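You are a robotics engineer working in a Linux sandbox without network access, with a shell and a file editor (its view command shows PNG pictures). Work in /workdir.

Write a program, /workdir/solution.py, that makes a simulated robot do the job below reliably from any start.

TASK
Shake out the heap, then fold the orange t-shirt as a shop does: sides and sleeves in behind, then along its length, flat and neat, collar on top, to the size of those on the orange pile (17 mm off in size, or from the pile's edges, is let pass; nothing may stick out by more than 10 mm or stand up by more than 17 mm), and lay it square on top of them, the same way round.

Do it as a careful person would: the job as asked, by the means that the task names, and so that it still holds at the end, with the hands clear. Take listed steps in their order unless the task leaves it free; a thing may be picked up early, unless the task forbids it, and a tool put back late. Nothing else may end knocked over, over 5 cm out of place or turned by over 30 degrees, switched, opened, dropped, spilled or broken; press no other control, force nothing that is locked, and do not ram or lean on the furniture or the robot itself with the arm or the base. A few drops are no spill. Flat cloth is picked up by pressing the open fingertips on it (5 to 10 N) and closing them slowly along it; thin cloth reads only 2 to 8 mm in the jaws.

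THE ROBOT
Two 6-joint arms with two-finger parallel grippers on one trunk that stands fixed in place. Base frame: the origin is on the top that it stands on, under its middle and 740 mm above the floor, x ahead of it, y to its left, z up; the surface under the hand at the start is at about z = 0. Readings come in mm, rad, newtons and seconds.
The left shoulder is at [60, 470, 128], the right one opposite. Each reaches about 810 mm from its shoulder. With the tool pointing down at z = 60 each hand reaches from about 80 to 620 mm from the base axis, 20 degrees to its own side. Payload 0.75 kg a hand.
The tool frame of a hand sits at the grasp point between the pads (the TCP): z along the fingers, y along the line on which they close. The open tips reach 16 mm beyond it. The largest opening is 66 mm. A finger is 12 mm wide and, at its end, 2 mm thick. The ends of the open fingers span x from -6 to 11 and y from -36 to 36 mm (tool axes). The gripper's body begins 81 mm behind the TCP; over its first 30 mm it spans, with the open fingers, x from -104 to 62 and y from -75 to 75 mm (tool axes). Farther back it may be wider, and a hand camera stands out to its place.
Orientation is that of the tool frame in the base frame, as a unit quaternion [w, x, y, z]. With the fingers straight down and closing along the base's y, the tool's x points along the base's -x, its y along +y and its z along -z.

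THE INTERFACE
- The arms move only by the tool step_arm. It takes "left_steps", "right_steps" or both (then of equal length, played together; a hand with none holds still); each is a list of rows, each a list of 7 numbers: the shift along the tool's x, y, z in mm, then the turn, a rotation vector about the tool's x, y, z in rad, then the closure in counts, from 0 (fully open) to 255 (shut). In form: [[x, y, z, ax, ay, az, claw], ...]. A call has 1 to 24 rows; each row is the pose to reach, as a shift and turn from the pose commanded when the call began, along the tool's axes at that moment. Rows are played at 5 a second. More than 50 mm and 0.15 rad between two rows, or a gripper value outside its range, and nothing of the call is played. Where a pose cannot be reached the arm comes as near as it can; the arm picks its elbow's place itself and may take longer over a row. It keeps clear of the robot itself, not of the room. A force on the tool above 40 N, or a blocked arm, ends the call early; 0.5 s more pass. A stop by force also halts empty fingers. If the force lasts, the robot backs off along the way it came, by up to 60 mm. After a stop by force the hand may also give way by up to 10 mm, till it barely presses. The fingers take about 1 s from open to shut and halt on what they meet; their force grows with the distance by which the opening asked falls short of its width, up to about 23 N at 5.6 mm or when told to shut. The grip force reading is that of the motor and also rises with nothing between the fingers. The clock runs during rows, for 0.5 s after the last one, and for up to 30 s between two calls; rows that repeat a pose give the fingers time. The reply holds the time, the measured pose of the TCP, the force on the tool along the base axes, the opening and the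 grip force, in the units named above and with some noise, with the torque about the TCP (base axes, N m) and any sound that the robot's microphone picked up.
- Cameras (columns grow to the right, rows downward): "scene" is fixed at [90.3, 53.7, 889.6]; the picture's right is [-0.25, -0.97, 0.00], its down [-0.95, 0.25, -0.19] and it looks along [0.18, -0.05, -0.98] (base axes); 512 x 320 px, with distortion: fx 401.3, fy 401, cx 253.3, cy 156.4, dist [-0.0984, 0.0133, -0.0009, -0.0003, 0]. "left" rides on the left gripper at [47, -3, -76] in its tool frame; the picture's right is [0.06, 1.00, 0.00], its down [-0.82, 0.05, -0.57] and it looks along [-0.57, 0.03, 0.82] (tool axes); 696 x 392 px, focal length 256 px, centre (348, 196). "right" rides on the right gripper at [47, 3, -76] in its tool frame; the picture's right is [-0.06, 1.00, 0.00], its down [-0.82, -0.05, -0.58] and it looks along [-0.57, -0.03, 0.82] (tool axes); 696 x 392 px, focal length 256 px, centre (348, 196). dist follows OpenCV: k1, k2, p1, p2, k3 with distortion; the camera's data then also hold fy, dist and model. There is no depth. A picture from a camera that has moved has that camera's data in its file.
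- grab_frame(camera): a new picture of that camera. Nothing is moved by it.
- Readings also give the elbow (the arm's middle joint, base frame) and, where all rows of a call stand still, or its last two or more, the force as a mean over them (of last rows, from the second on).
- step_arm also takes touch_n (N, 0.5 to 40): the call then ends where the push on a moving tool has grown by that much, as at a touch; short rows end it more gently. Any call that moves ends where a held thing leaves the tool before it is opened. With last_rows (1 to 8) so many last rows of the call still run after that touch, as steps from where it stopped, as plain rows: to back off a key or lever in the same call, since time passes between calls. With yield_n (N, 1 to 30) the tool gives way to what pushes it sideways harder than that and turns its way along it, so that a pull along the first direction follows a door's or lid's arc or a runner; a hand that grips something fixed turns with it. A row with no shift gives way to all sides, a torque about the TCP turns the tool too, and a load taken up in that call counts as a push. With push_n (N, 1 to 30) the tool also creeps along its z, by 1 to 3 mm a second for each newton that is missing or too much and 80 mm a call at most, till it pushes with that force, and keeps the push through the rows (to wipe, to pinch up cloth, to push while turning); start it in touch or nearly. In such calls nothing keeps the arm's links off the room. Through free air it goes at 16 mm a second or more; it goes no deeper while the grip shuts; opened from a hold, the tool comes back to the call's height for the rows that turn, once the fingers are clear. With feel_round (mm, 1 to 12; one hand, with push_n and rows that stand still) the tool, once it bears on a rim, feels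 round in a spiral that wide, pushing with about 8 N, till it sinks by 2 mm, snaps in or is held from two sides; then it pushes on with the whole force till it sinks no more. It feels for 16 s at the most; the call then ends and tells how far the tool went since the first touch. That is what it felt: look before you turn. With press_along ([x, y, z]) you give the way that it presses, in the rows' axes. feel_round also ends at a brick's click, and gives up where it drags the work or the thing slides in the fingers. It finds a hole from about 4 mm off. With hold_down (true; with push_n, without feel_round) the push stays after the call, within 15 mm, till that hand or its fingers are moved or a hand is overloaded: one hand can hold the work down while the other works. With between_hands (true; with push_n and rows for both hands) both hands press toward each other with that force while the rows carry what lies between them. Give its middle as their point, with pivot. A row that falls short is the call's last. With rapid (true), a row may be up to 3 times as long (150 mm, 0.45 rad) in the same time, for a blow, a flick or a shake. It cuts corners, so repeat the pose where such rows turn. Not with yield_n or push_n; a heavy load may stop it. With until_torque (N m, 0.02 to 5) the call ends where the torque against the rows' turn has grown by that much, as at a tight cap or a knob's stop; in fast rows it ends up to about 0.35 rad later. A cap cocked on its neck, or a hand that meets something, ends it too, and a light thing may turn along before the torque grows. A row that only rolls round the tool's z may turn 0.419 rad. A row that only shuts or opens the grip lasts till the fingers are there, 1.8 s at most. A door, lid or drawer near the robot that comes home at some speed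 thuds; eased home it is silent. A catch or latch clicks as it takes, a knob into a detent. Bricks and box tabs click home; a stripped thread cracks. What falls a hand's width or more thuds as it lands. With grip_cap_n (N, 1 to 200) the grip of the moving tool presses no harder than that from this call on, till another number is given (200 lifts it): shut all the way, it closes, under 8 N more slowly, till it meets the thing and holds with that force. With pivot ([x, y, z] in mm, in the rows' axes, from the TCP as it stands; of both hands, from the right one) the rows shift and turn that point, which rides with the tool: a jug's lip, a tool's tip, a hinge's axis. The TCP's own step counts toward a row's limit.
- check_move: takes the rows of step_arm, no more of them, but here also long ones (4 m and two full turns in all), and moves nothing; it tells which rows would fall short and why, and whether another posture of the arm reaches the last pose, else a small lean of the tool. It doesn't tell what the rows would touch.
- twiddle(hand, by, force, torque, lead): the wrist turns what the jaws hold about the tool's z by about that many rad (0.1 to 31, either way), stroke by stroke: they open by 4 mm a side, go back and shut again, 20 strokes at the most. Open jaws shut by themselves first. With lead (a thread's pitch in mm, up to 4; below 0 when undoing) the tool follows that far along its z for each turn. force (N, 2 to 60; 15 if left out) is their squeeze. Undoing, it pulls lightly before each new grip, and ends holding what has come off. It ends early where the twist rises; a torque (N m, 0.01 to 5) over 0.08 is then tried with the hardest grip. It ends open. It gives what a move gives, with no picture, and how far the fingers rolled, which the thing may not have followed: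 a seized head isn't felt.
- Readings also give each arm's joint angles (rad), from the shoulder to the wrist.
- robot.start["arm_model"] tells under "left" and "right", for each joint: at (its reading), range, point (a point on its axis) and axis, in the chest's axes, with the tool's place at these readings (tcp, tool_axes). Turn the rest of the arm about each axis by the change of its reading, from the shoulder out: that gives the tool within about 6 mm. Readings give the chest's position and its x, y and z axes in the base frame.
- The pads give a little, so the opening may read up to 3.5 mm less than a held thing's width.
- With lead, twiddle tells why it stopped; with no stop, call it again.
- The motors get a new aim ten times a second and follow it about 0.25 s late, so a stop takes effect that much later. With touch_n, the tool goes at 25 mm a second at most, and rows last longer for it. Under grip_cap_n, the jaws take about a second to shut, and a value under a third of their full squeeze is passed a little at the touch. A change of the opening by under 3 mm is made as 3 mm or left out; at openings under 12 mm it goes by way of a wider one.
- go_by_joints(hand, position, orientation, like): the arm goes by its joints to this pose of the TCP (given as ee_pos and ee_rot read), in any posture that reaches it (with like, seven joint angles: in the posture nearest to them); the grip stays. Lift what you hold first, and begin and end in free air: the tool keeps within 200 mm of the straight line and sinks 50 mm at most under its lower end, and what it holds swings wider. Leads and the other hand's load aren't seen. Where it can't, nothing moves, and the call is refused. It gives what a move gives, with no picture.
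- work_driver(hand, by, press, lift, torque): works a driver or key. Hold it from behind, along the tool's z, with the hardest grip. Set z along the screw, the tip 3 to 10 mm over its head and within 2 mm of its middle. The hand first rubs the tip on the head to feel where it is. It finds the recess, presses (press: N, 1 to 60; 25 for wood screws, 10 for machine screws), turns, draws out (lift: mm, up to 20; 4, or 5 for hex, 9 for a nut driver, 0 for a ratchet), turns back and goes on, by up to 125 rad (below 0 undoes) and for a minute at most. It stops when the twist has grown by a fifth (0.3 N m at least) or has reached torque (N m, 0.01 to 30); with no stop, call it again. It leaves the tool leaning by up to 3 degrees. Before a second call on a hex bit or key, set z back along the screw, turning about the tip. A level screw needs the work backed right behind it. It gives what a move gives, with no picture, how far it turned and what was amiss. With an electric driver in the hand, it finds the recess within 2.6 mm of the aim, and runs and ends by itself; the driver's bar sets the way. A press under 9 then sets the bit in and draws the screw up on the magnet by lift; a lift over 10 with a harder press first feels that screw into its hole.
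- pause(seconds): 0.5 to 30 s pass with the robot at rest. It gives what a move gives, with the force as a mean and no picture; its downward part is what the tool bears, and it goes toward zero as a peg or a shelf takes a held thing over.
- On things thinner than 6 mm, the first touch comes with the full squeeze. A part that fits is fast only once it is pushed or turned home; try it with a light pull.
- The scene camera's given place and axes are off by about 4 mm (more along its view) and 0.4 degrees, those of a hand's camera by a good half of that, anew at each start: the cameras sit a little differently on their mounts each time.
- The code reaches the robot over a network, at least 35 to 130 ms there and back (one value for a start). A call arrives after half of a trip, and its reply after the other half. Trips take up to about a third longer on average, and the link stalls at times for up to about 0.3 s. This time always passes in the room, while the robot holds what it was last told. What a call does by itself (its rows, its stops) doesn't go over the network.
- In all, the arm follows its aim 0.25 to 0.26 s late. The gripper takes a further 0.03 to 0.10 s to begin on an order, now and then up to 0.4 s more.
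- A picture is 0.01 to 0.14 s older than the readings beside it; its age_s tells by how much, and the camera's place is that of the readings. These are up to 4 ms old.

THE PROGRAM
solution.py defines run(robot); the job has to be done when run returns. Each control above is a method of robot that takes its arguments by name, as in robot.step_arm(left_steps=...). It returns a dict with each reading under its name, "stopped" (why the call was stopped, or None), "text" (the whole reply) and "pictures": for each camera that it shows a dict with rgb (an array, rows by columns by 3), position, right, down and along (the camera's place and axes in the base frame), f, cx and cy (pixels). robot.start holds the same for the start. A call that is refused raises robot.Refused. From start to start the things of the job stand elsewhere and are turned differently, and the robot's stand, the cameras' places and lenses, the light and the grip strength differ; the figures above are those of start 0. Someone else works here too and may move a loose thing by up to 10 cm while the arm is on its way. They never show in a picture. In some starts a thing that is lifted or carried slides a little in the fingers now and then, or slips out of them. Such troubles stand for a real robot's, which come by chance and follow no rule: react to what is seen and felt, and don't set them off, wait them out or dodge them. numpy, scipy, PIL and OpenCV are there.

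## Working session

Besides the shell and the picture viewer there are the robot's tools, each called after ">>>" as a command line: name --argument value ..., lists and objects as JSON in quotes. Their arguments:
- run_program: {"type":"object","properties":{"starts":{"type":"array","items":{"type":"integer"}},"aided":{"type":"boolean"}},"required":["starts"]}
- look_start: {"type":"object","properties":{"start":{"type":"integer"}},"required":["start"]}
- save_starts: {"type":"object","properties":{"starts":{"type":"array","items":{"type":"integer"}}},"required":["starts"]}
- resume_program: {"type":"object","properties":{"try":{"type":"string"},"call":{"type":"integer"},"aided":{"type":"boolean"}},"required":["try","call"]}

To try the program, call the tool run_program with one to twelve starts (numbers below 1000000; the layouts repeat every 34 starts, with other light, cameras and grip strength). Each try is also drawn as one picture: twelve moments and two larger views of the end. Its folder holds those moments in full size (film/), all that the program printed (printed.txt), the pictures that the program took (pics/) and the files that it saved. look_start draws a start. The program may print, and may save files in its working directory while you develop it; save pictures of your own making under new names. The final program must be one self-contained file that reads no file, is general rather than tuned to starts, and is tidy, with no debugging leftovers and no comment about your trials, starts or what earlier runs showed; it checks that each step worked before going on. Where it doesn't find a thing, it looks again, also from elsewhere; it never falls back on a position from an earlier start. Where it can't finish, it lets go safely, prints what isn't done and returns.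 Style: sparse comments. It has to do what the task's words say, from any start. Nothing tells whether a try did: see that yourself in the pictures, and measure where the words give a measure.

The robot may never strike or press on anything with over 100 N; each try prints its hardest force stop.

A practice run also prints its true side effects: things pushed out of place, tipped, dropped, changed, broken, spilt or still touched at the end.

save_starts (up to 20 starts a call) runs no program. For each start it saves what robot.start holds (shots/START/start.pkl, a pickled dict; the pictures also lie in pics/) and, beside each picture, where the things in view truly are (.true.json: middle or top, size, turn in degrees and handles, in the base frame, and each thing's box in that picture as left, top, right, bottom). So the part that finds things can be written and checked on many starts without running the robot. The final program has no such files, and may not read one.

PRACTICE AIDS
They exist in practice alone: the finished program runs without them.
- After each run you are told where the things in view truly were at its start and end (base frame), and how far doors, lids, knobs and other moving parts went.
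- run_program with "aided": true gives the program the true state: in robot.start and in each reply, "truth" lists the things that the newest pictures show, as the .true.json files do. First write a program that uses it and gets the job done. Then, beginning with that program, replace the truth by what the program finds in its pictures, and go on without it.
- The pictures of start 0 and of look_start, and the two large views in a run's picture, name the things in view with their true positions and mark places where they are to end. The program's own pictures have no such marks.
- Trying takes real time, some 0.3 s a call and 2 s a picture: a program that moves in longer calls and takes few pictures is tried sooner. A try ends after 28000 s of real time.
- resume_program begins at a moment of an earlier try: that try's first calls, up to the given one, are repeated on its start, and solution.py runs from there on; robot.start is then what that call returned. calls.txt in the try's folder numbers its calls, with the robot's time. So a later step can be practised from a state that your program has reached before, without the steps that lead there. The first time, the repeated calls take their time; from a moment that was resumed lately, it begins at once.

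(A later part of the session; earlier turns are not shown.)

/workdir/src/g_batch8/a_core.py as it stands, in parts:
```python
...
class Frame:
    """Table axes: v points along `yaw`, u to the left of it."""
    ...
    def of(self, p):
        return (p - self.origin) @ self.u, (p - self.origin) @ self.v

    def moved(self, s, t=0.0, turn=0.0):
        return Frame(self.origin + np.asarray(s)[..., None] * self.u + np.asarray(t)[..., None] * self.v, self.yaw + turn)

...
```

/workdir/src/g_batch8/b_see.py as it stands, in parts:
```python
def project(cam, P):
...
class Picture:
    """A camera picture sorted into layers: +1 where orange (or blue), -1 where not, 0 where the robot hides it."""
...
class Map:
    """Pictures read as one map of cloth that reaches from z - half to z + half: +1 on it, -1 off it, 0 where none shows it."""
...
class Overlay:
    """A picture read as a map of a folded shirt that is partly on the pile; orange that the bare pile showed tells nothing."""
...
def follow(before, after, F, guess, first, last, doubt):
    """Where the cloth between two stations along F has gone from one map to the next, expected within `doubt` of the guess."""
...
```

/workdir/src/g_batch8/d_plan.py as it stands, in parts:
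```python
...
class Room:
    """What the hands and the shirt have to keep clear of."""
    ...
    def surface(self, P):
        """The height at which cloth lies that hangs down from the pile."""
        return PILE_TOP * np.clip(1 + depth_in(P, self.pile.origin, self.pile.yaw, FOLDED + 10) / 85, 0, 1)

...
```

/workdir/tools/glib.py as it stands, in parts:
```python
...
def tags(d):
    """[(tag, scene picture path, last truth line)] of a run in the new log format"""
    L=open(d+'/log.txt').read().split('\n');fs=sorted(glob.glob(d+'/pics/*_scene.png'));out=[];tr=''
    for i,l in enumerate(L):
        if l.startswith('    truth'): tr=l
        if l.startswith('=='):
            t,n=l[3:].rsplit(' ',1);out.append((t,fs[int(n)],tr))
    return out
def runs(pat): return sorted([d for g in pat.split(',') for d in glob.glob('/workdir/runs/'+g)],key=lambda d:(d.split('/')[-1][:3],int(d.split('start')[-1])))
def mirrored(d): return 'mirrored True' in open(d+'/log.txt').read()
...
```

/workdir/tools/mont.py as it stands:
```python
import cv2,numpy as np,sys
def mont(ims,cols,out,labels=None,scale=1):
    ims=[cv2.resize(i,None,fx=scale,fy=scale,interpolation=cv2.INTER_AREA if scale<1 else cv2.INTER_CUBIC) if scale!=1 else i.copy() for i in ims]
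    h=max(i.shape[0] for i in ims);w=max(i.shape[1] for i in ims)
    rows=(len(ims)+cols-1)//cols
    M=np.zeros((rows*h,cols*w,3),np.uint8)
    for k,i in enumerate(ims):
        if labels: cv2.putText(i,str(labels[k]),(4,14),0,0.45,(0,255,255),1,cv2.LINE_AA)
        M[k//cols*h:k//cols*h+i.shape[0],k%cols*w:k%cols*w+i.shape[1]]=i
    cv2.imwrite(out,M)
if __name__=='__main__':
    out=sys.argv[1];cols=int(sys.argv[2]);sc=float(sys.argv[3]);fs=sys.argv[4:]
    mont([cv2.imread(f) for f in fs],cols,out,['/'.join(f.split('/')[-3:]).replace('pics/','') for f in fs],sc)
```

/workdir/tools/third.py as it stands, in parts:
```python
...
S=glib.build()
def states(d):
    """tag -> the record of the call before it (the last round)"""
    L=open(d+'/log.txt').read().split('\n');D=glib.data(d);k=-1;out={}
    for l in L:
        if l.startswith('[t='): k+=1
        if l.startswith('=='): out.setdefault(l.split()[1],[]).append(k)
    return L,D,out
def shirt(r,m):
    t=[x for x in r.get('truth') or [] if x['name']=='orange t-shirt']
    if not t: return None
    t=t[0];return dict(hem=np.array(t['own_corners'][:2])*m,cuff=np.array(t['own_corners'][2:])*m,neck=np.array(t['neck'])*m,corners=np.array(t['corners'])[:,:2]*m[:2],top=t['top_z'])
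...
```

View /workdir/view/a.png

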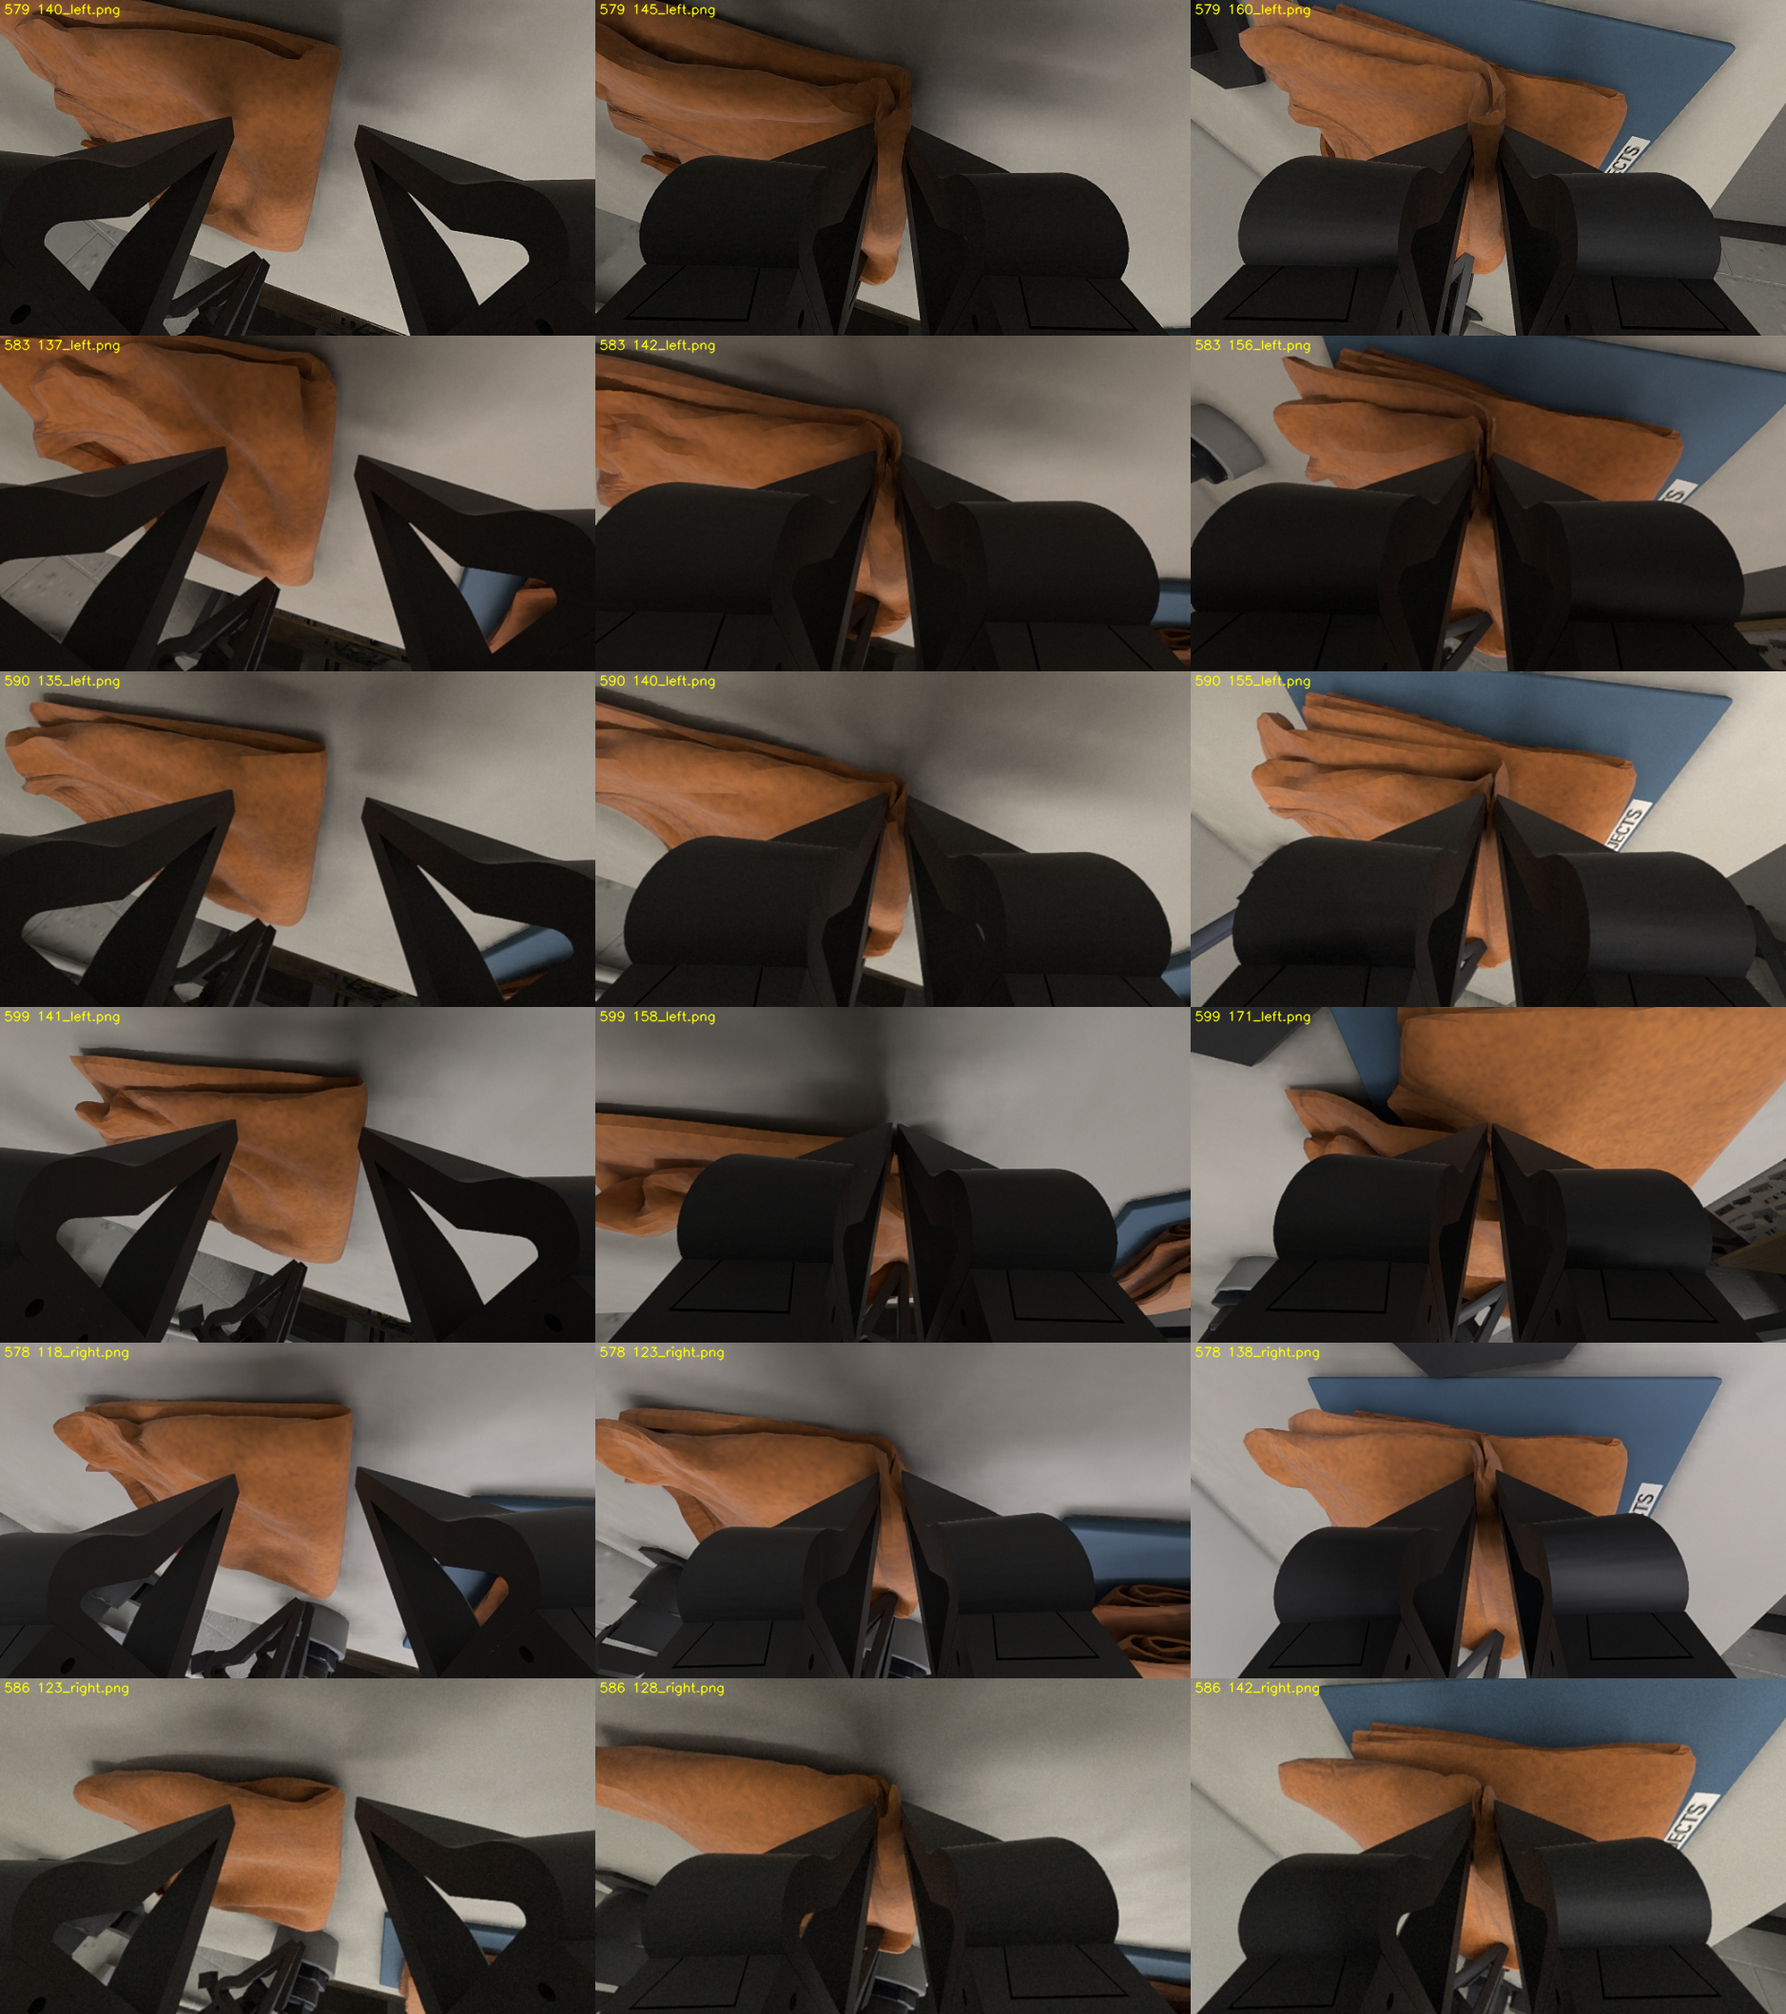

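```bash
cd /workdir; cat > tools/steer_t.py <<'E'
import sys,re; sys.path.insert(0,'/workdir/tools')
import numpy as np,glib
from third import states,shirt,S
nums=lambda l:[float(x) for x in re.findall(r'-?\d+\.?\d*',l)]
class Ov:
    def __init__(s,picture,bare,surface,G,z,k,lv): s.p,s.surface,s.G,s.z,s.k,s.lv=(picture,bare),surface,G,z,k,lv
    def at(s,P):
        base=s.surface(P);h=base+s.k*(s.z-8-base).clip(0)*np.interp(s.G.of(P)[0],(20,70,130),(1,0.45,0))
        levels=[[p.at(P,h+z) for p in s.p] for z in s.lv]
        return np.minimum(*(np.where(b>-0.6,np.minimum(n,0),n) for n,b in levels))
res={}
for d in glib.runs(sys.argv[1]):
    L,D,T=states(d);mi=glib.mirrored(d);m=np.array([1,-1,1]) if mi else np.ones(3);n=int(d.split('start')[-1])
    if 'towing' not in T: continue
    def pile(r):
        t=[x for x in r.get('truth') or [] if x['name']=='folded orange t-shirt' and x['centre'][2]>30]
        if t: return S.Frame((np.array(t[0]['centre'])*m)[:2],(np.radians(t[0]['yaw'])+np.pi/2)*m[1])
    k0=T['stack'][-1];P=next((pile(r) for r in D[k0::-1] if pile(r)),None)
    i0=[i for i,l in enumerate(L) if l.startswith('== stack')][-1];a=nums(L[i0+1]);length=a[0];F=S.Frame(a[4:6],a[6])
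    l=[l for l in L if l.startswith(('pile now','pile hand'))][-1];a=nums(l);a=a[:3] if 'now' in l else a[3:6];E=S.Frame(a[:2],a[2])
    room=S.Room();room.pile=E;home=S.Frame(E.at(0,5-length/2),E.yaw-np.pi/2);TH=S.Frame(P.at(0,1-length/2),P.yaw-np.pi/2)
    tg=glib.tags(d);bare=S.Picture(glib.cam([p for t,p,_ in tg if t=='stack'][-1],mi));view=S.Map([bare],12,6,E);F0=F
    s0=shirt(D[k0],m)
    def lat(s,H):
        C=sorted(s['corners'],key=lambda q:H.of(q)[0]);return np.array([np.mean([H.of(q)[1] for q in C[:2]]),np.mean([H.of(q[:2])[1] for q in (*s['hem'],s['neck'],s['neck'])]),np.mean([H.of(q[:2])[0] for q in (*s['hem'],s['neck'],s['neck'])])])
    l0=lat(s0,F);out=f'{n} {"A" if mi else "B"} pile err {np.round(TH.of(home.origin))} {np.degrees(home.yaw-TH.yaw+np.pi)%360-180:.1f}'
    st=[nums(l) for l in L[i0:] if l.startswith('steer')];pics=[p for t,p,_ in tg if t=='towing']
    for j in (1,2):
        G=home.moved(*st[j][:2]);s=shirt(D[T['towing'][j]],m);tr=lat(s,TH.moved(*st[j][:2]))-l0;pic=S.Picture(glib.cam(pics[j],mi));out+=f'\n     true {np.round(tr)}'
        for key in eval(sys.argv[2]):
            f=S.follow(view,Ov(pic,bare,room.surface,G,81,*key),F,G,40,length+30,(10,9,25))
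            e=np.array([G.of(f.origin)[1],G.of(f.at(200,0))[1],G.of(f.origin)[0]])-tr;out+=f' | {np.round(e)}';res.setdefault((key,mi),[]).append(e)
    print(out)
for k,v in res.items(): print(k,np.round(np.mean(v,0),1),np.round(np.std(v,0),1))
E
OMP_NUM_THREADS=1 python3 tools/steer_t.py '031_*' '[(0,(6,18)),(1,(6,18)),(1,(6,24)),(1.5,(6,24))]'
```

```text
578 A pile err [2. 9.] 0.4
     true [ 1.  0. 17.] | [  3.  -5. -12.] | [  3.  -5. -12.] | [  4.  -3. -13.] | [  4.  -3. -13.]
     true [-2.  6. 24.] | [  6.  -6. -14.] | [  6.  -6. -14.] | [  7.  -4. -14.] | [  7.  -4. -14.]
579 B pile err [ 1. -5.] -0.1
     true [ 5. -7.  4.] | [ -3.  -8. -10.] | [ -8.  -8. -11.] | [-11. -11. -11.] | [-14. -11. -11.]
     true [ 6.  4. 14.] | [ -6.  -9. -11.] | [-10. -10. -10.] | [-13. -12. -10.] | [-14. -12. -10.]
581 A pile err [1. 6.] -0.2
     true [ 2. 12. 13.] | [ -7.  -5. -15.] | [ -7.  -4. -16.] | [ -5.  -1. -16.] | [ -6.  -0. -16.]
     true [ 7. 13. 18.] | [ -8.  -5. -14.] | [ -8.  -4. -14.] | [ -9.  -0. -16.] | [ -9.  -0. -16.]
583 B pile err [-5. -1.] -0.2
     true [ -5. -21.  23.] | [  0.  13. -18.] | [  4.  15. -18.] | [  2.  14. -18.] | [  2.  14. -18.]
     true [ -3. -28.  26.] | [  2.  17. -18.] | [  2.  17. -18.] | [  1.  17. -19.] | [  0.  17. -18.]
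586 A pile err [-7.  5.] 0.2
     true [10. 26. 10.] | [-14. -13. -13.] | [-13. -11. -13.] | [-13. -11. -16.] | [-10. -11. -16.]
     true [11. 27. 19.] | [ -8. -18.  -9.] | [-11. -17. -11.] | [ -8. -14. -12.] | [-10. -15. -13.]
588 A pile err [-2.  6.] 0.1
     true [-6. 12. -4.] | [ 1. -9. -5.] | [ 3. -7. -5.] | [ 4. -5. -7.] | [ 6. -6. -6.]
     true [-0. -2. 11.] | [  2. -11.  -8.] | [  3. -10.  -8.] | [ 4. -4. -9.] | [ 6. -4. -9.]
590 B pile err [-0. -7.] 0.1
     true [ 1. -0. 15.] | [-4.  5. -9.] | [-5.  5. -9.] | [-6.  3. -9.] | [-7.  3. -9.]
     true [ -1. -13.  12.] | [  0.   5. -13.] | [ -6.   8. -13.] | [ -3.   3. -13.] | [ -5.   1. -13.]
595 A pile err [-5.  3.] 0.1
     true [ 9. 22.  5.] | [-13.  -8.  -1.] | [-11.  -9.  -2.] | [-10.  -7.  -5.] | [-9. -7. -5.]
     true [ 9. 16. 13.] | [ -7. -10.  -4.] | [ -7. -10.  -4.] | [-6. -9. -6.] | [ -4. -10.  -6.]
597 A pile err [9. 6.] -0.1
     true [-3.  6. 11.] | [  3.  -1. -13.] | [  4.  -1. -13.] | [  6.   0. -14.] | [  7.   1. -14.]
     true [-4. 11. 18.] | [  1.  -5. -16.] | [  5.  -5. -16.] | [  5.  -3. -17.] | [  7.  -2. -17.]
599 B pile err [ 6. -3.] -0.3
     true [ 6.  2. -9.] | [-10.  -2.   2.] | [-12.  -2.   3.] | [-11.  -3.   2.] | [-9. -3.  2.]
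     true [11. -2.  3.] | [-14.  -3.  -0.] | [-15.  -3.   2.] | [-14.  -3.   2.] | [-11.  -3.   1.]
602 A pile err [-2. 10.] 0.4
     true [ 5.  3. 22.] | [ -1.  -5. -22.] | [  1.  -5. -22.] | [  2.  -4. -23.] | [  2.  -3. -24.]
     true [ 2.  7. 20.] | [ -1.  -4. -20.] | [ -0.  -4. -20.] | [ -0.  -3. -21.] | [  0.  -2. -21.]
609 A pile err [-4. -3.] 0.3
     true [-4. 14. -5.] | [1. 3. 7.] | [4. 3. 7.] | [4. 3. 5.] | [5. 4. 5.]
     true [-2.  2.  0.] | [3. 2. 8.] | [4. 2. 8.] | [3. 2. 6.] | [6. 1. 6.]
((0, (6, 18)), True) [-2.4 -6.2 -9.4] [5.9 5.1 8.3]
((1, (6, 18)), True) [-1.5 -5.8 -9.7] [6.4 4.8 8.3]
((1, (6, 24)), True) [ -0.7  -4.  -11.3] [6.4 4.4 8.1]
((1.5, (6, 24)), True) [  0.1  -3.9 -11.3] [6.7 4.7 8. ]
((0, (6, 18)), False) [-4.3  2.1 -9.8] [5.3 8.9 7. ]
((1, (6, 18)), False) [-6.3  2.7 -9.5] [6.1 9.4 7.5]
((1, (6, 24)), False) [-6.8  0.9 -9.7] [5.8 9.9 7.5]
((1.5, (6, 24)), False) [-7.2  0.6 -9.7] [5.7 9.7 7.2]
```

```bash
cd /workdir; cat > /tmp/ov.py <<'E'
import sys,re; sys.path.insert(0,'/workdir/tools')
import numpy as np,glib,cv2
from third import states,shirt,S
from mont import mont
nums=lambda l:[float(x) for x in re.findall(r'-?\d+\.?\d*',l)]
ims=[];lab=[]
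for d in glib.runs(sys.argv[1]):
    L,D,T=states(d);mi=glib.mirrored(d);m=np.array([1,-1,1]) if mi else np.ones(3);n=int(d.split('start')[-1])
    i0=[i for i,l in enumerate(L) if l.startswith('== stack')][-1];a=nums(L[i0+1]);length=a[0];F=S.Frame(a[4:6],a[6])
    l=[l for l in L if l.startswith(('pile now','pile hand'))][-1];a=nums(l);a=a[:3] if 'now' in l else a[3:6];E=S.Frame(a[:2],a[2])
    room=S.Room();room.pile=E;home=S.Frame(E.at(0,5-length/2),E.yaw-np.pi/2)
    tg=glib.tags(d);c0=glib.cam([p for t,p,_ in tg if t=='stack'][-1],mi);bare=S.Picture(c0)
    s,t=np.meshgrid(np.arange(360,-40,-1.0),np.arange(-160,160,1.0),indexing='ij')
    def draw(c,H,z):
        P=H.at(s,t);uv=S.project(c,np.dstack([P,z(P)])).astype(np.float32);return cv2.remap(c['rgb'][...,::-1].copy(),uv,None,cv2.INTER_CUBIC),P
    im,_=draw(c0,F,lambda P:P[...,0]*0+12);cv2.rectangle(im,(160-91,360),(160+91,int(360-length)),(0,255,0));ims.append(im);lab.append(f'{n} stack')
    for j,p in enumerate([p for tt,p,_ in tg if tt in('towing',)]):
        c=glib.cam(p,mi);im,P=draw(c,home,lambda P:room.surface(P)+12);v=S.Overlay(S.Picture(c),bare,room.surface).at(P)
        im[v>0.3]=im[v>0.3]*0.6+np.array([0,100,100])*0.9;im[abs(v)<=0.3]=im[abs(v)<=0.3]*0.7
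        sh=shirt(D[T['towing'][j]],m)
        for q in (*sh['corners'],sh['neck'][:2]):
            a,b=home.of(q);cv2.circle(im,(int(b+160),int(360-a)),3,(255,0,255),-1)
        cv2.rectangle(im,(160-91,360),(160+91,int(360-length)),(0,255,0));ims.append(im);lab.append([l for l in L if l.startswith('steer')][j][6:-12].replace('.',''))
mont(ims,8,'/workdir/view/a.png',lab,0.9)
E
OMP_NUM_THREADS=1 python3 /tmp/ov.py '031_*'
```

```text
(no output)
```

View /workdir/view/a.png

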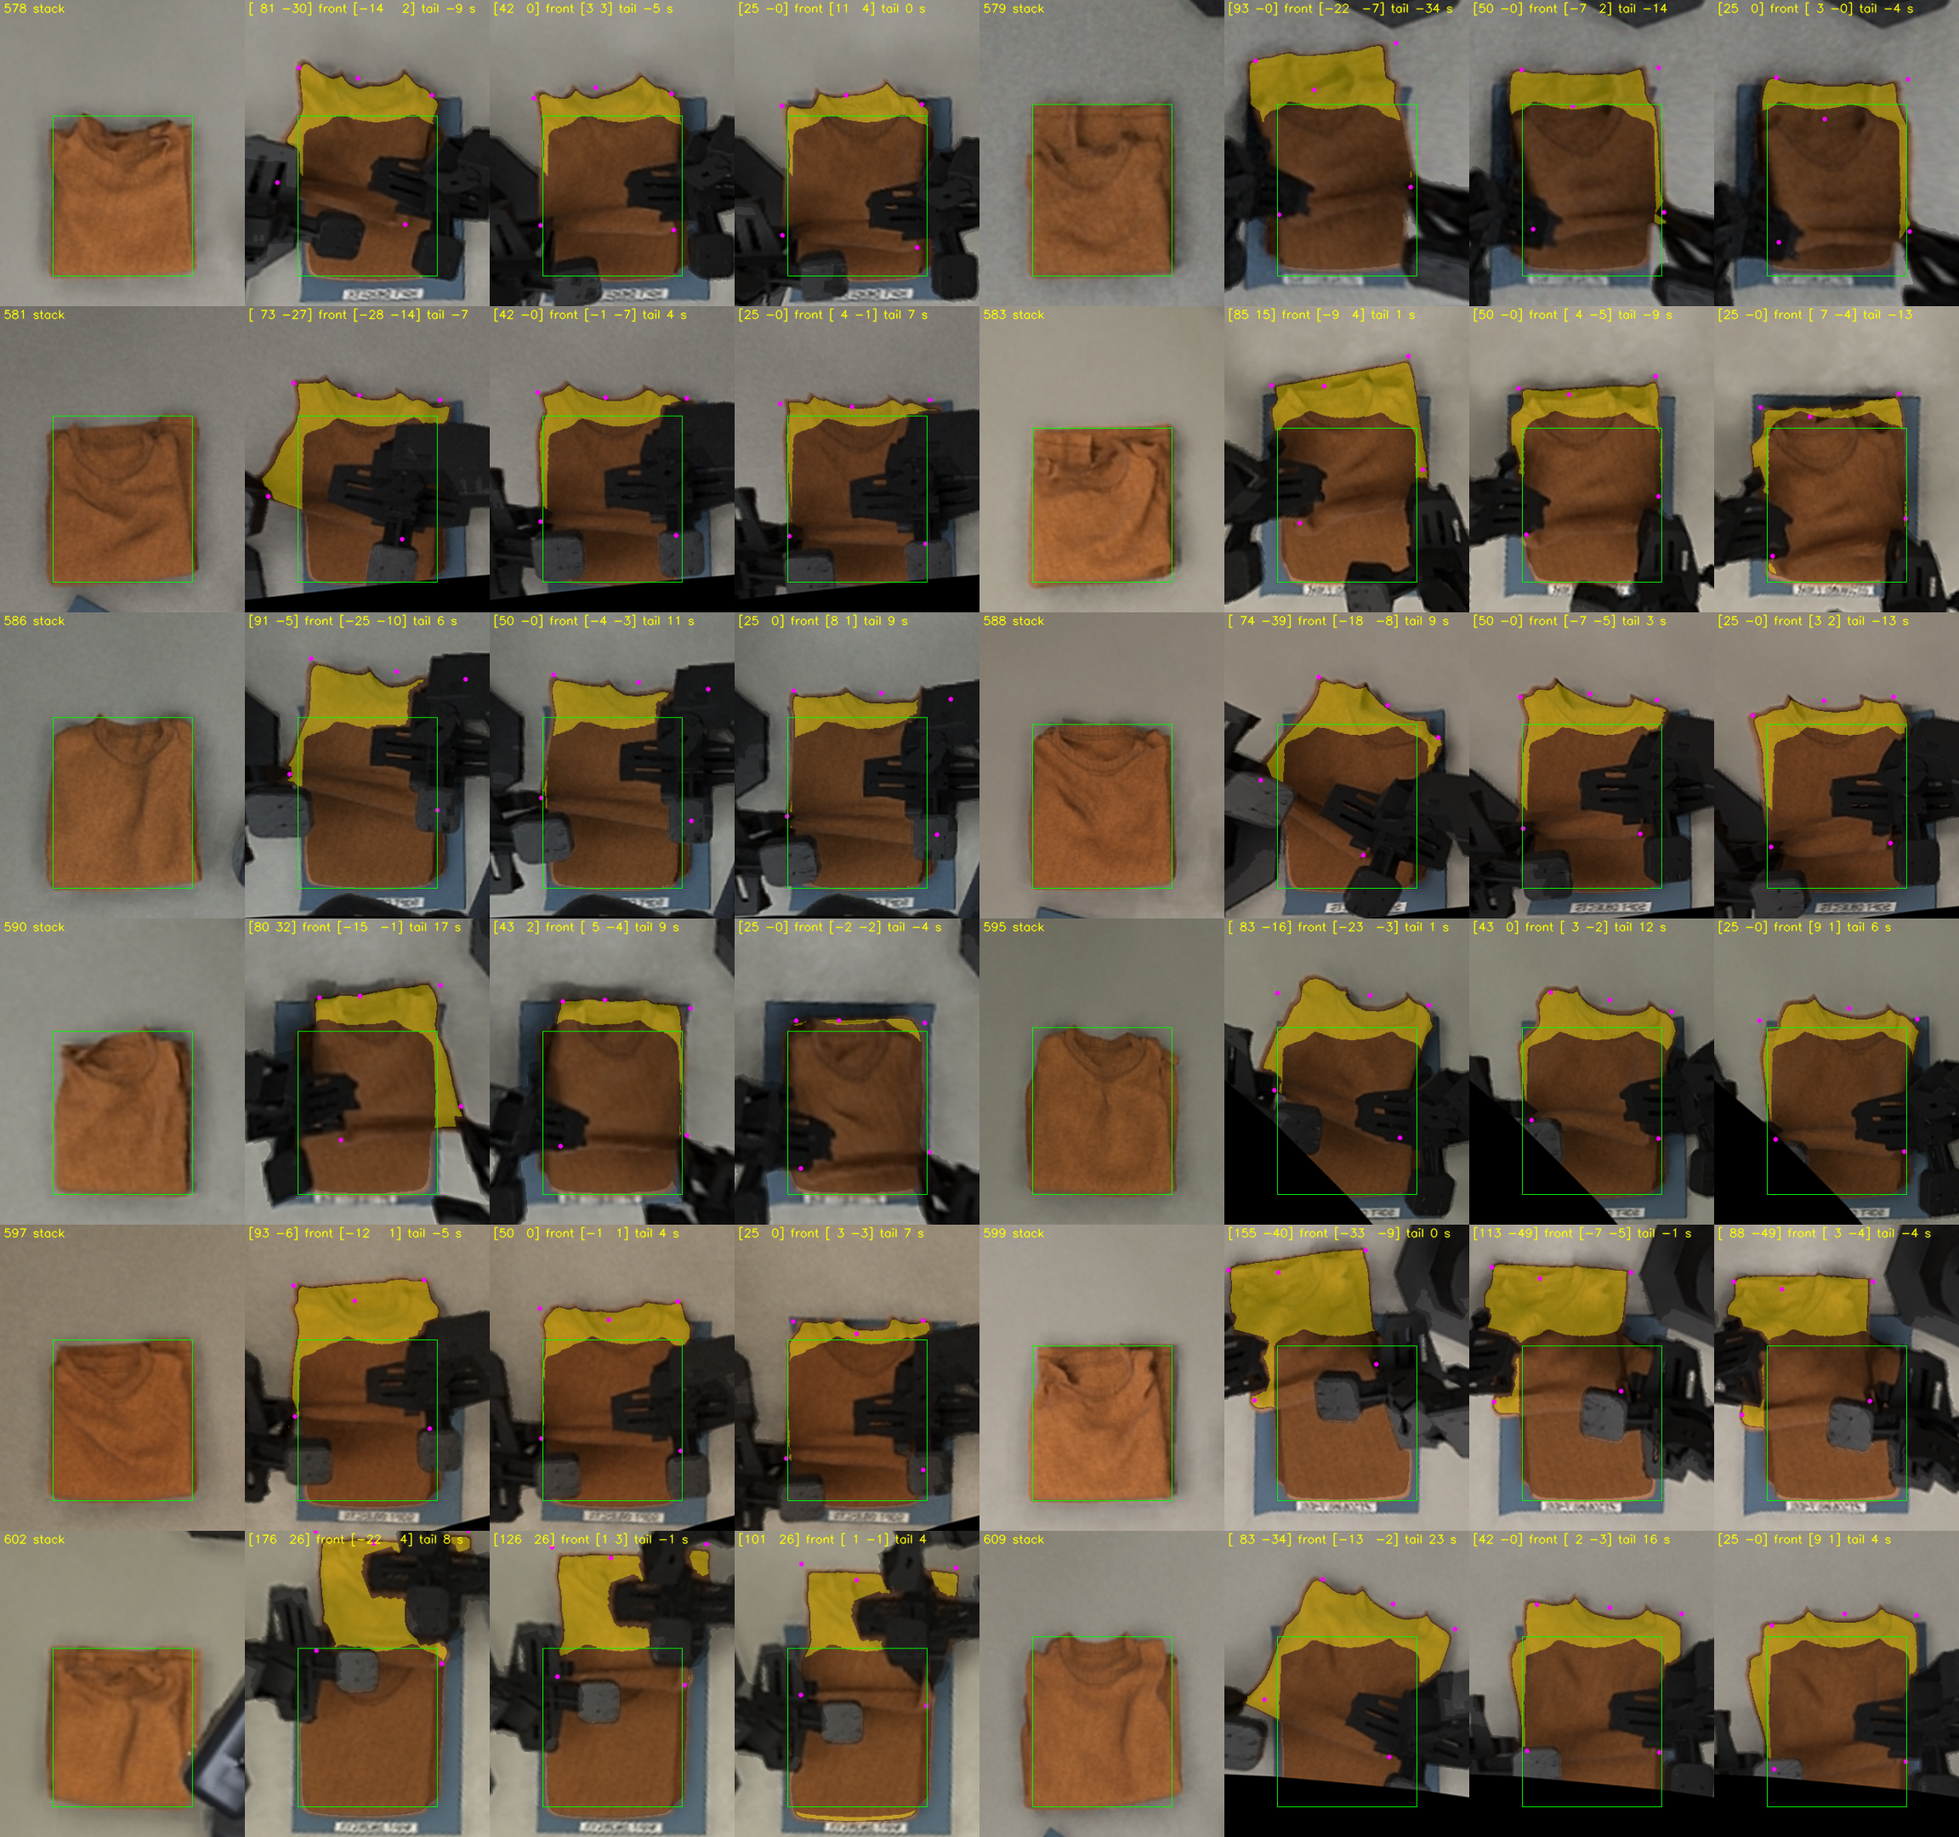

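```bash
cd /workdir; cat tools/anch.py; cat tools/anchor_src.py; cat tools/score.py
```

```text
import sys; sys.path.insert(0,'/workdir/tools')
import glib,numpy as np,glob,re,cv2,time
from mont import mont
S=glib.build();np.set_printoptions(suppress=True,precision=1)
ims=[];lab=[]
def draw(p,B,z=4,r=200,marks=()):
    k=np.arange(r,-r,-1.);T,Sx=np.meshgrid(k,k,indexing='ij');P=B.at(Sx,T)
    uv=S.project(p.cam,np.concatenate([P,np.full(P.shape[:-1]+(1,),z)],-1)).astype(np.float32)
    im=cv2.remap(p.cam['rgb'][...,::-1].copy(),uv,None,cv2.INTER_CUBIC)
    cv2.rectangle(im,(r-115,r-140),(r+115,r+140),(0,255,0),1)
    for q in marks:
        s,t=B.of(q);cv2.circle(im,(int(r-s),int(r-t)),1,(0,0,255),-1)
    return im
for d in glib.runs(sys.argv[1]):
    T=glib.tags(d);m=glib.mirrored(d);f=np.array([1,-1 if m else 1]);n=d.split('start')[-1]
    if not any(x[0]=='landed' for x in T): continue
    D=glib.data(d);A=[t for r in D for t in (r.get('truth') or [])]
    def fr(t):
        a=np.radians(t['yaw']+90);return S.Frame(np.array(t['centre'][:2])*f,a*f[1])
    B=fr([t for t in A if t['name']=='shirt board'][0]);top=fr([t for t in A if t['name'].startswith('folded') and t['centre'][2]>30][0])
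    hand='right' if m else 'left';num=lambda p:int(p.split('/')[-1][:3])
    L=sorted(glob.glob(d+f'/pics/*_{hand}.png'));st=[x for x in T if x[0]=='stack'][-1][1];la=[x for x in T if x[0]=='landed'][-1][1]
    over,sight=[p for p in L if num(p)<num(st)][-2:];land=[p for p in L if num(p)>num(la)][0]
    out=n
    for name,p in (('scene',st),('over',over)):
        P=S.Picture(glib.cam(p,m));t0=time.time();x=S.anchor(P,B,S.xyz(B.origin,0))
        if x is None: out+=f' {name} none';continue
        G,sh=S.fit_pile(P,B);out+=f" | {name} {x[:3]} {np.degrees(x[3:])} {P.miss} pile {np.array(top.of(G.origin))} {np.degrees(S.wrap(G.yaw-top.yaw)):.1f} {sh:.1f}"
        ims.append(draw(P,B));lab.append(n+name)
    print(out)
    for name,p in (('sight',sight),('land',land)):
        c=glib.cam(p,m);P=S.Picture(c)
        r=min(D,key=lambda r:np.linalg.norm(np.array(r[hand+'_ee_pos'])*[1,f[1],1]+S.Rotation.from_quat(np.roll(r[hand+'_ee_rot'],-1)).as_matrix()@[47,0,-76]*[1,f[1],1]-c['position']))
        tip=(np.array(r[hand+'_ee_pos'])+16*S.Rotation.from_quat(np.roll(r[hand+'_ee_rot'],-1)).as_matrix()[:,2])*[1,f[1],1]
        x=S.anchor(P,B,tip)
        if x is None: print('   ',name,'none');continue
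        sh=[t for t in A if t['name']=='orange t-shirt'][-1];C=np.array(sh['corners'])[:,:2]*f;c0=C[S.norm(C-tip[:2]).argmin()]
        print('   ',name,x[:3],np.degrees(x[3:]),P.miss,'tip',np.array(top.of(tip[:2])),'->',np.array(top.of(tip[:2]+x[:2])),'corner',np.array(top.of(c0)),'diff',np.array(top.of(c0))-top.of(tip[:2]+x[:2]))
        ims.append(draw(P,B,marks=S.board_rim(P,B)));lab.append(n+name)
    print('   ',[l for l in open(d+'/log.txt') if l.startswith('held')][-1].strip())
mont(ims,8,'/workdir/view/a.png',lab)
from scipy.optimize import least_squares
def board_rim(picture, board):
    """Points near the board's expected outline at which the picture shows blue ending on the bare table."""
    P = patch(board.origin, 230, 1.5)
    near = abs(depth_in(P, board.origin, board.yaw, BOARD)) < 40
    blue = cv2.morphologyEx(((picture.at(P, 4, "blue") > 0) & near).astype(np.uint8), cv2.MORPH_OPEN, np.ones((2, 2)))
    bare = (picture.at(P, 4, "blue") < -0.5) & (picture.at(P, 4) < -0.5)
    hull = np.zeros_like(blue)
    if blue.any():
        cv2.polylines(hull, [cv2.convexHull(cv2.findNonZero(blue))], True, 1, 3)
    return P[(blue > cv2.erode(blue, np.ones((3, 3)))) & (cv2.dilate(bare.astype(np.uint8), np.ones((5, 5))) > 0) & (hull > 0)]


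def anchor(picture, board, pivot, doubt=(20, 20, 5, 0.05, 0.05, 0.08)):
    """Moves and turns the picture's camera about `pivot` till it shows the board where it lies. Gives the shift and the turn."""
    cam, P = picture.cam, board_rim(picture, board)
    if len(P) < 50:
        return None
    rays = np.column_stack([P, np.full(len(P), 4)]) - cam["position"]

    def moved(x):
        Q = Rotation.from_rotvec(x[3:]).as_matrix()
        return pivot + x[:3] + Q @ (cam["position"] - pivot), Q

    def misses(x, slack):
        eye, Q = moved(x * doubt)
        d = rays @ Q.T
        miss = depth_in(eye[:2] + d[:, :2] * (4 - eye[2]) / d[:, 2:], board.origin, board.yaw, BOARD - 1.5)
        return np.append(0.2 * slack * np.sign(miss) * np.sqrt(np.log1p((miss / slack) ** 2)), x)

    x = np.zeros(6)
    for slack in (20, 6, 2):
        x = least_squares(misses, x, args=(slack,)).x
    eye, Q = moved(x * doubt)
    picture.cam = {**cam, "position": eye, **{k: Q @ cam[k] for k in ("right", "down", "along")}}
    picture.miss = len(P), np.percentile(abs(misses(x, 2)[:-6]) / 0.2, (50, 90)).round(1)  # DEBUG
    return x * doubt


import sys; sys.path.insert(0,'/workdir/tools')
import glib,numpy as np
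def state(d,t=1e9):
    sh=pl=None
    for r in glib.data(d):
        if r['time']>t: break
        for x in r.get('truth') or []:
            if x['name']=='orange t-shirt': sh=x
            if x['name'].startswith('folded') and x['centre'][2]>30: pl=x
    return sh,pl
def line(sh,pl):
    a=np.radians(pl['yaw']+90);v=np.array([np.cos(a),np.sin(a)]);u=np.array([-v[1],v[0]])
    f=lambda p:[round((np.array(p[:2])-pl['centre'][:2])@u),round((np.array(p[:2])-pl['centre'][:2])@v)]
    C=sorted((f(p) for p in sh['corners']),key=lambda p:(p[1]>0,p[0]))
    return f"corners {C} neck {f(sh['neck'])} hem {[f(p) for p in sh['own_corners'][:2]]} cuffs {[f(p) for p in sh['own_corners'][2:]]} mid {f(sh['centre'])} z {sh['centre'][2]:.0f} top {sh['top_z']:.0f}".replace(', ',',')
if __name__=='__main__':
    for d in glib.runs(sys.argv[1]): print(d.split('/')[-1],line(*state(d)))
```

```bash
cd /workdir; ls; wc -l g/*; cat g/z_debug.py; cat g/z_variants.txt
```

```text
g
pics
runs
shots
solution.py
src
start0
tools
view
  220 g/a_core.py
  175 g/b_see.py
  143 g/c_find.py
  147 g/d_plan.py
  173 g/e_hands.py
  530 g/f_job.py
   72 g/z_debug.py
    2 g/z_variants.txt
 1462 total


import json
import time

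T0 = time.time()
VAR = {"width": 56, "inset": 17, "open": 28, "free": 36, "cuff": 10, "sleeve": (26, 12), "roll": 26, "arc": 1.5, "crab": 0.35, "tight": 800, "low": 70, "tow": 35, "gain": 0.8, "near": 0.08, "askew": 60, "rounds": 4, "cap": 175, "axle": 160.0, "hem": 12, "line": 0,
       "angle": math.pi / 2, "corner": 24, "bite": 56, "seam": 50, "loft": 0.8, "flip": 0.7, "apart": 4, "tuck": 0.6, "taut": 2, "land": 19}
VARIANTS = []
JOB = []


def log(*a):
    with open("log.txt", "a") as f:
        print(*a, file=f)


def tag(name):
    log("==", name, JOB[1])
    if name in ("heap", "dropped", "flat") and JOB[0].now["time"] > VAR["cap"]:
        raise TimeoutError


def snap(job, name, *cams):
    job.picture("scene")
    tag(name)
    for cam in cams:
        job.picture(cam)


def begin(robot, job):
    JOB[:] = job, 0
    picture = job.picture

    def counted(camera):
        JOB[1] += camera == "scene"
        return picture(camera)
    job.picture = counted
    if VARIANTS:
        seed = int(np.asarray(robot.start["pictures"]["scene"]["position"]).dot([7, 13, 29]))
        VAR.update(VARIANTS[IDS.get(seed, seed) % len(VARIANTS)])
    globals()["AXLE"] = VAR["axle"]
    log("VAR", VAR)


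def trace(arms, rows, options):
    n = arms.now
    s = f"[t={n['time']:.1f} r={time.time()-T0:.0f}] {len(rows)}r {[k for k in options] or ''}"
    for h in rows[0]:
        w = rows[-1][h].tip
        s += f" | {h[0]} {np.round(w).astype(int).tolist()} e{np.round(arms.tip(h)-w).astype(int).tolist()} op {arms.opening(h)} F{np.round(arms.force(h)).astype(int).tolist()}"
    log(s.replace(", ", ","))
    at = [{h: r.get(h, arms.cmd[h]) for h in HANDS} for r in rows]
    P = {h: (np.array([r[h].tip for r in at]), np.array([r[h].R for r in at])) for h in HANDS}
    m = {h: arms.room.margin(h, *P[h]) for h in rows[0]}
    m["gap"] = gap(*P.values())
    for k, v in m.items():
        if v.min() < 2:
            log("    TIGHT", k, round(v.min()), "row", v.argmin(), [at[v.argmin()][h].tip.round().tolist() for h in HANDS if k in (h, "gap")])
    for line in n["text"].split("\n"):
        if line and not line.startswith(("left_", "right_", "time", "chest", "left joints", "right joints")):
            log("    !", line)
    for t in n.get("truth") or []:
        if t["name"] == "orange t-shirt":
            log("    truth", str((np.array(t["own_corners"] + [t["neck"]]) * arms.flip).astype(int).tolist()).replace(" ", ""), "open", t["lies_open"], "top", t["top_z"])
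    rec = {k: v for k, v in n.items() if k not in ("pictures", "text")}
    rec["cmd"] = {h: [arms.cmd[h].tip.tolist(), arms.cmd[h].R.tolist(), arms.cmd[h].grip] for h in HANDS}
    with open("data.jsonl", "a") as f:
        f.write(json.dumps(rec, default=lambda o: np.asarray(o).tolist()) + "\n")


IDS = {}
VARIANTS = [{'low': 70}, {'low': 70}, {'low': 55}, {'low': 55}, {'low': 100}, {'low': 100, 'crab': 0.2}, {'low': 100, 'crab': 0.2}, {'low': 70}, {'low': 55, 'crab': 0.2}, {'low': 70}, {'low': 70}, {'low': 100}]
IDS = {26914: 0, 26019: 1, 25853: 2, 28269: 3, 26895: 4, 26614: 5, 30977: 6, 26258: 7, 30985: 8, 28890: 9, 37704: 10, 24560: 11}
```

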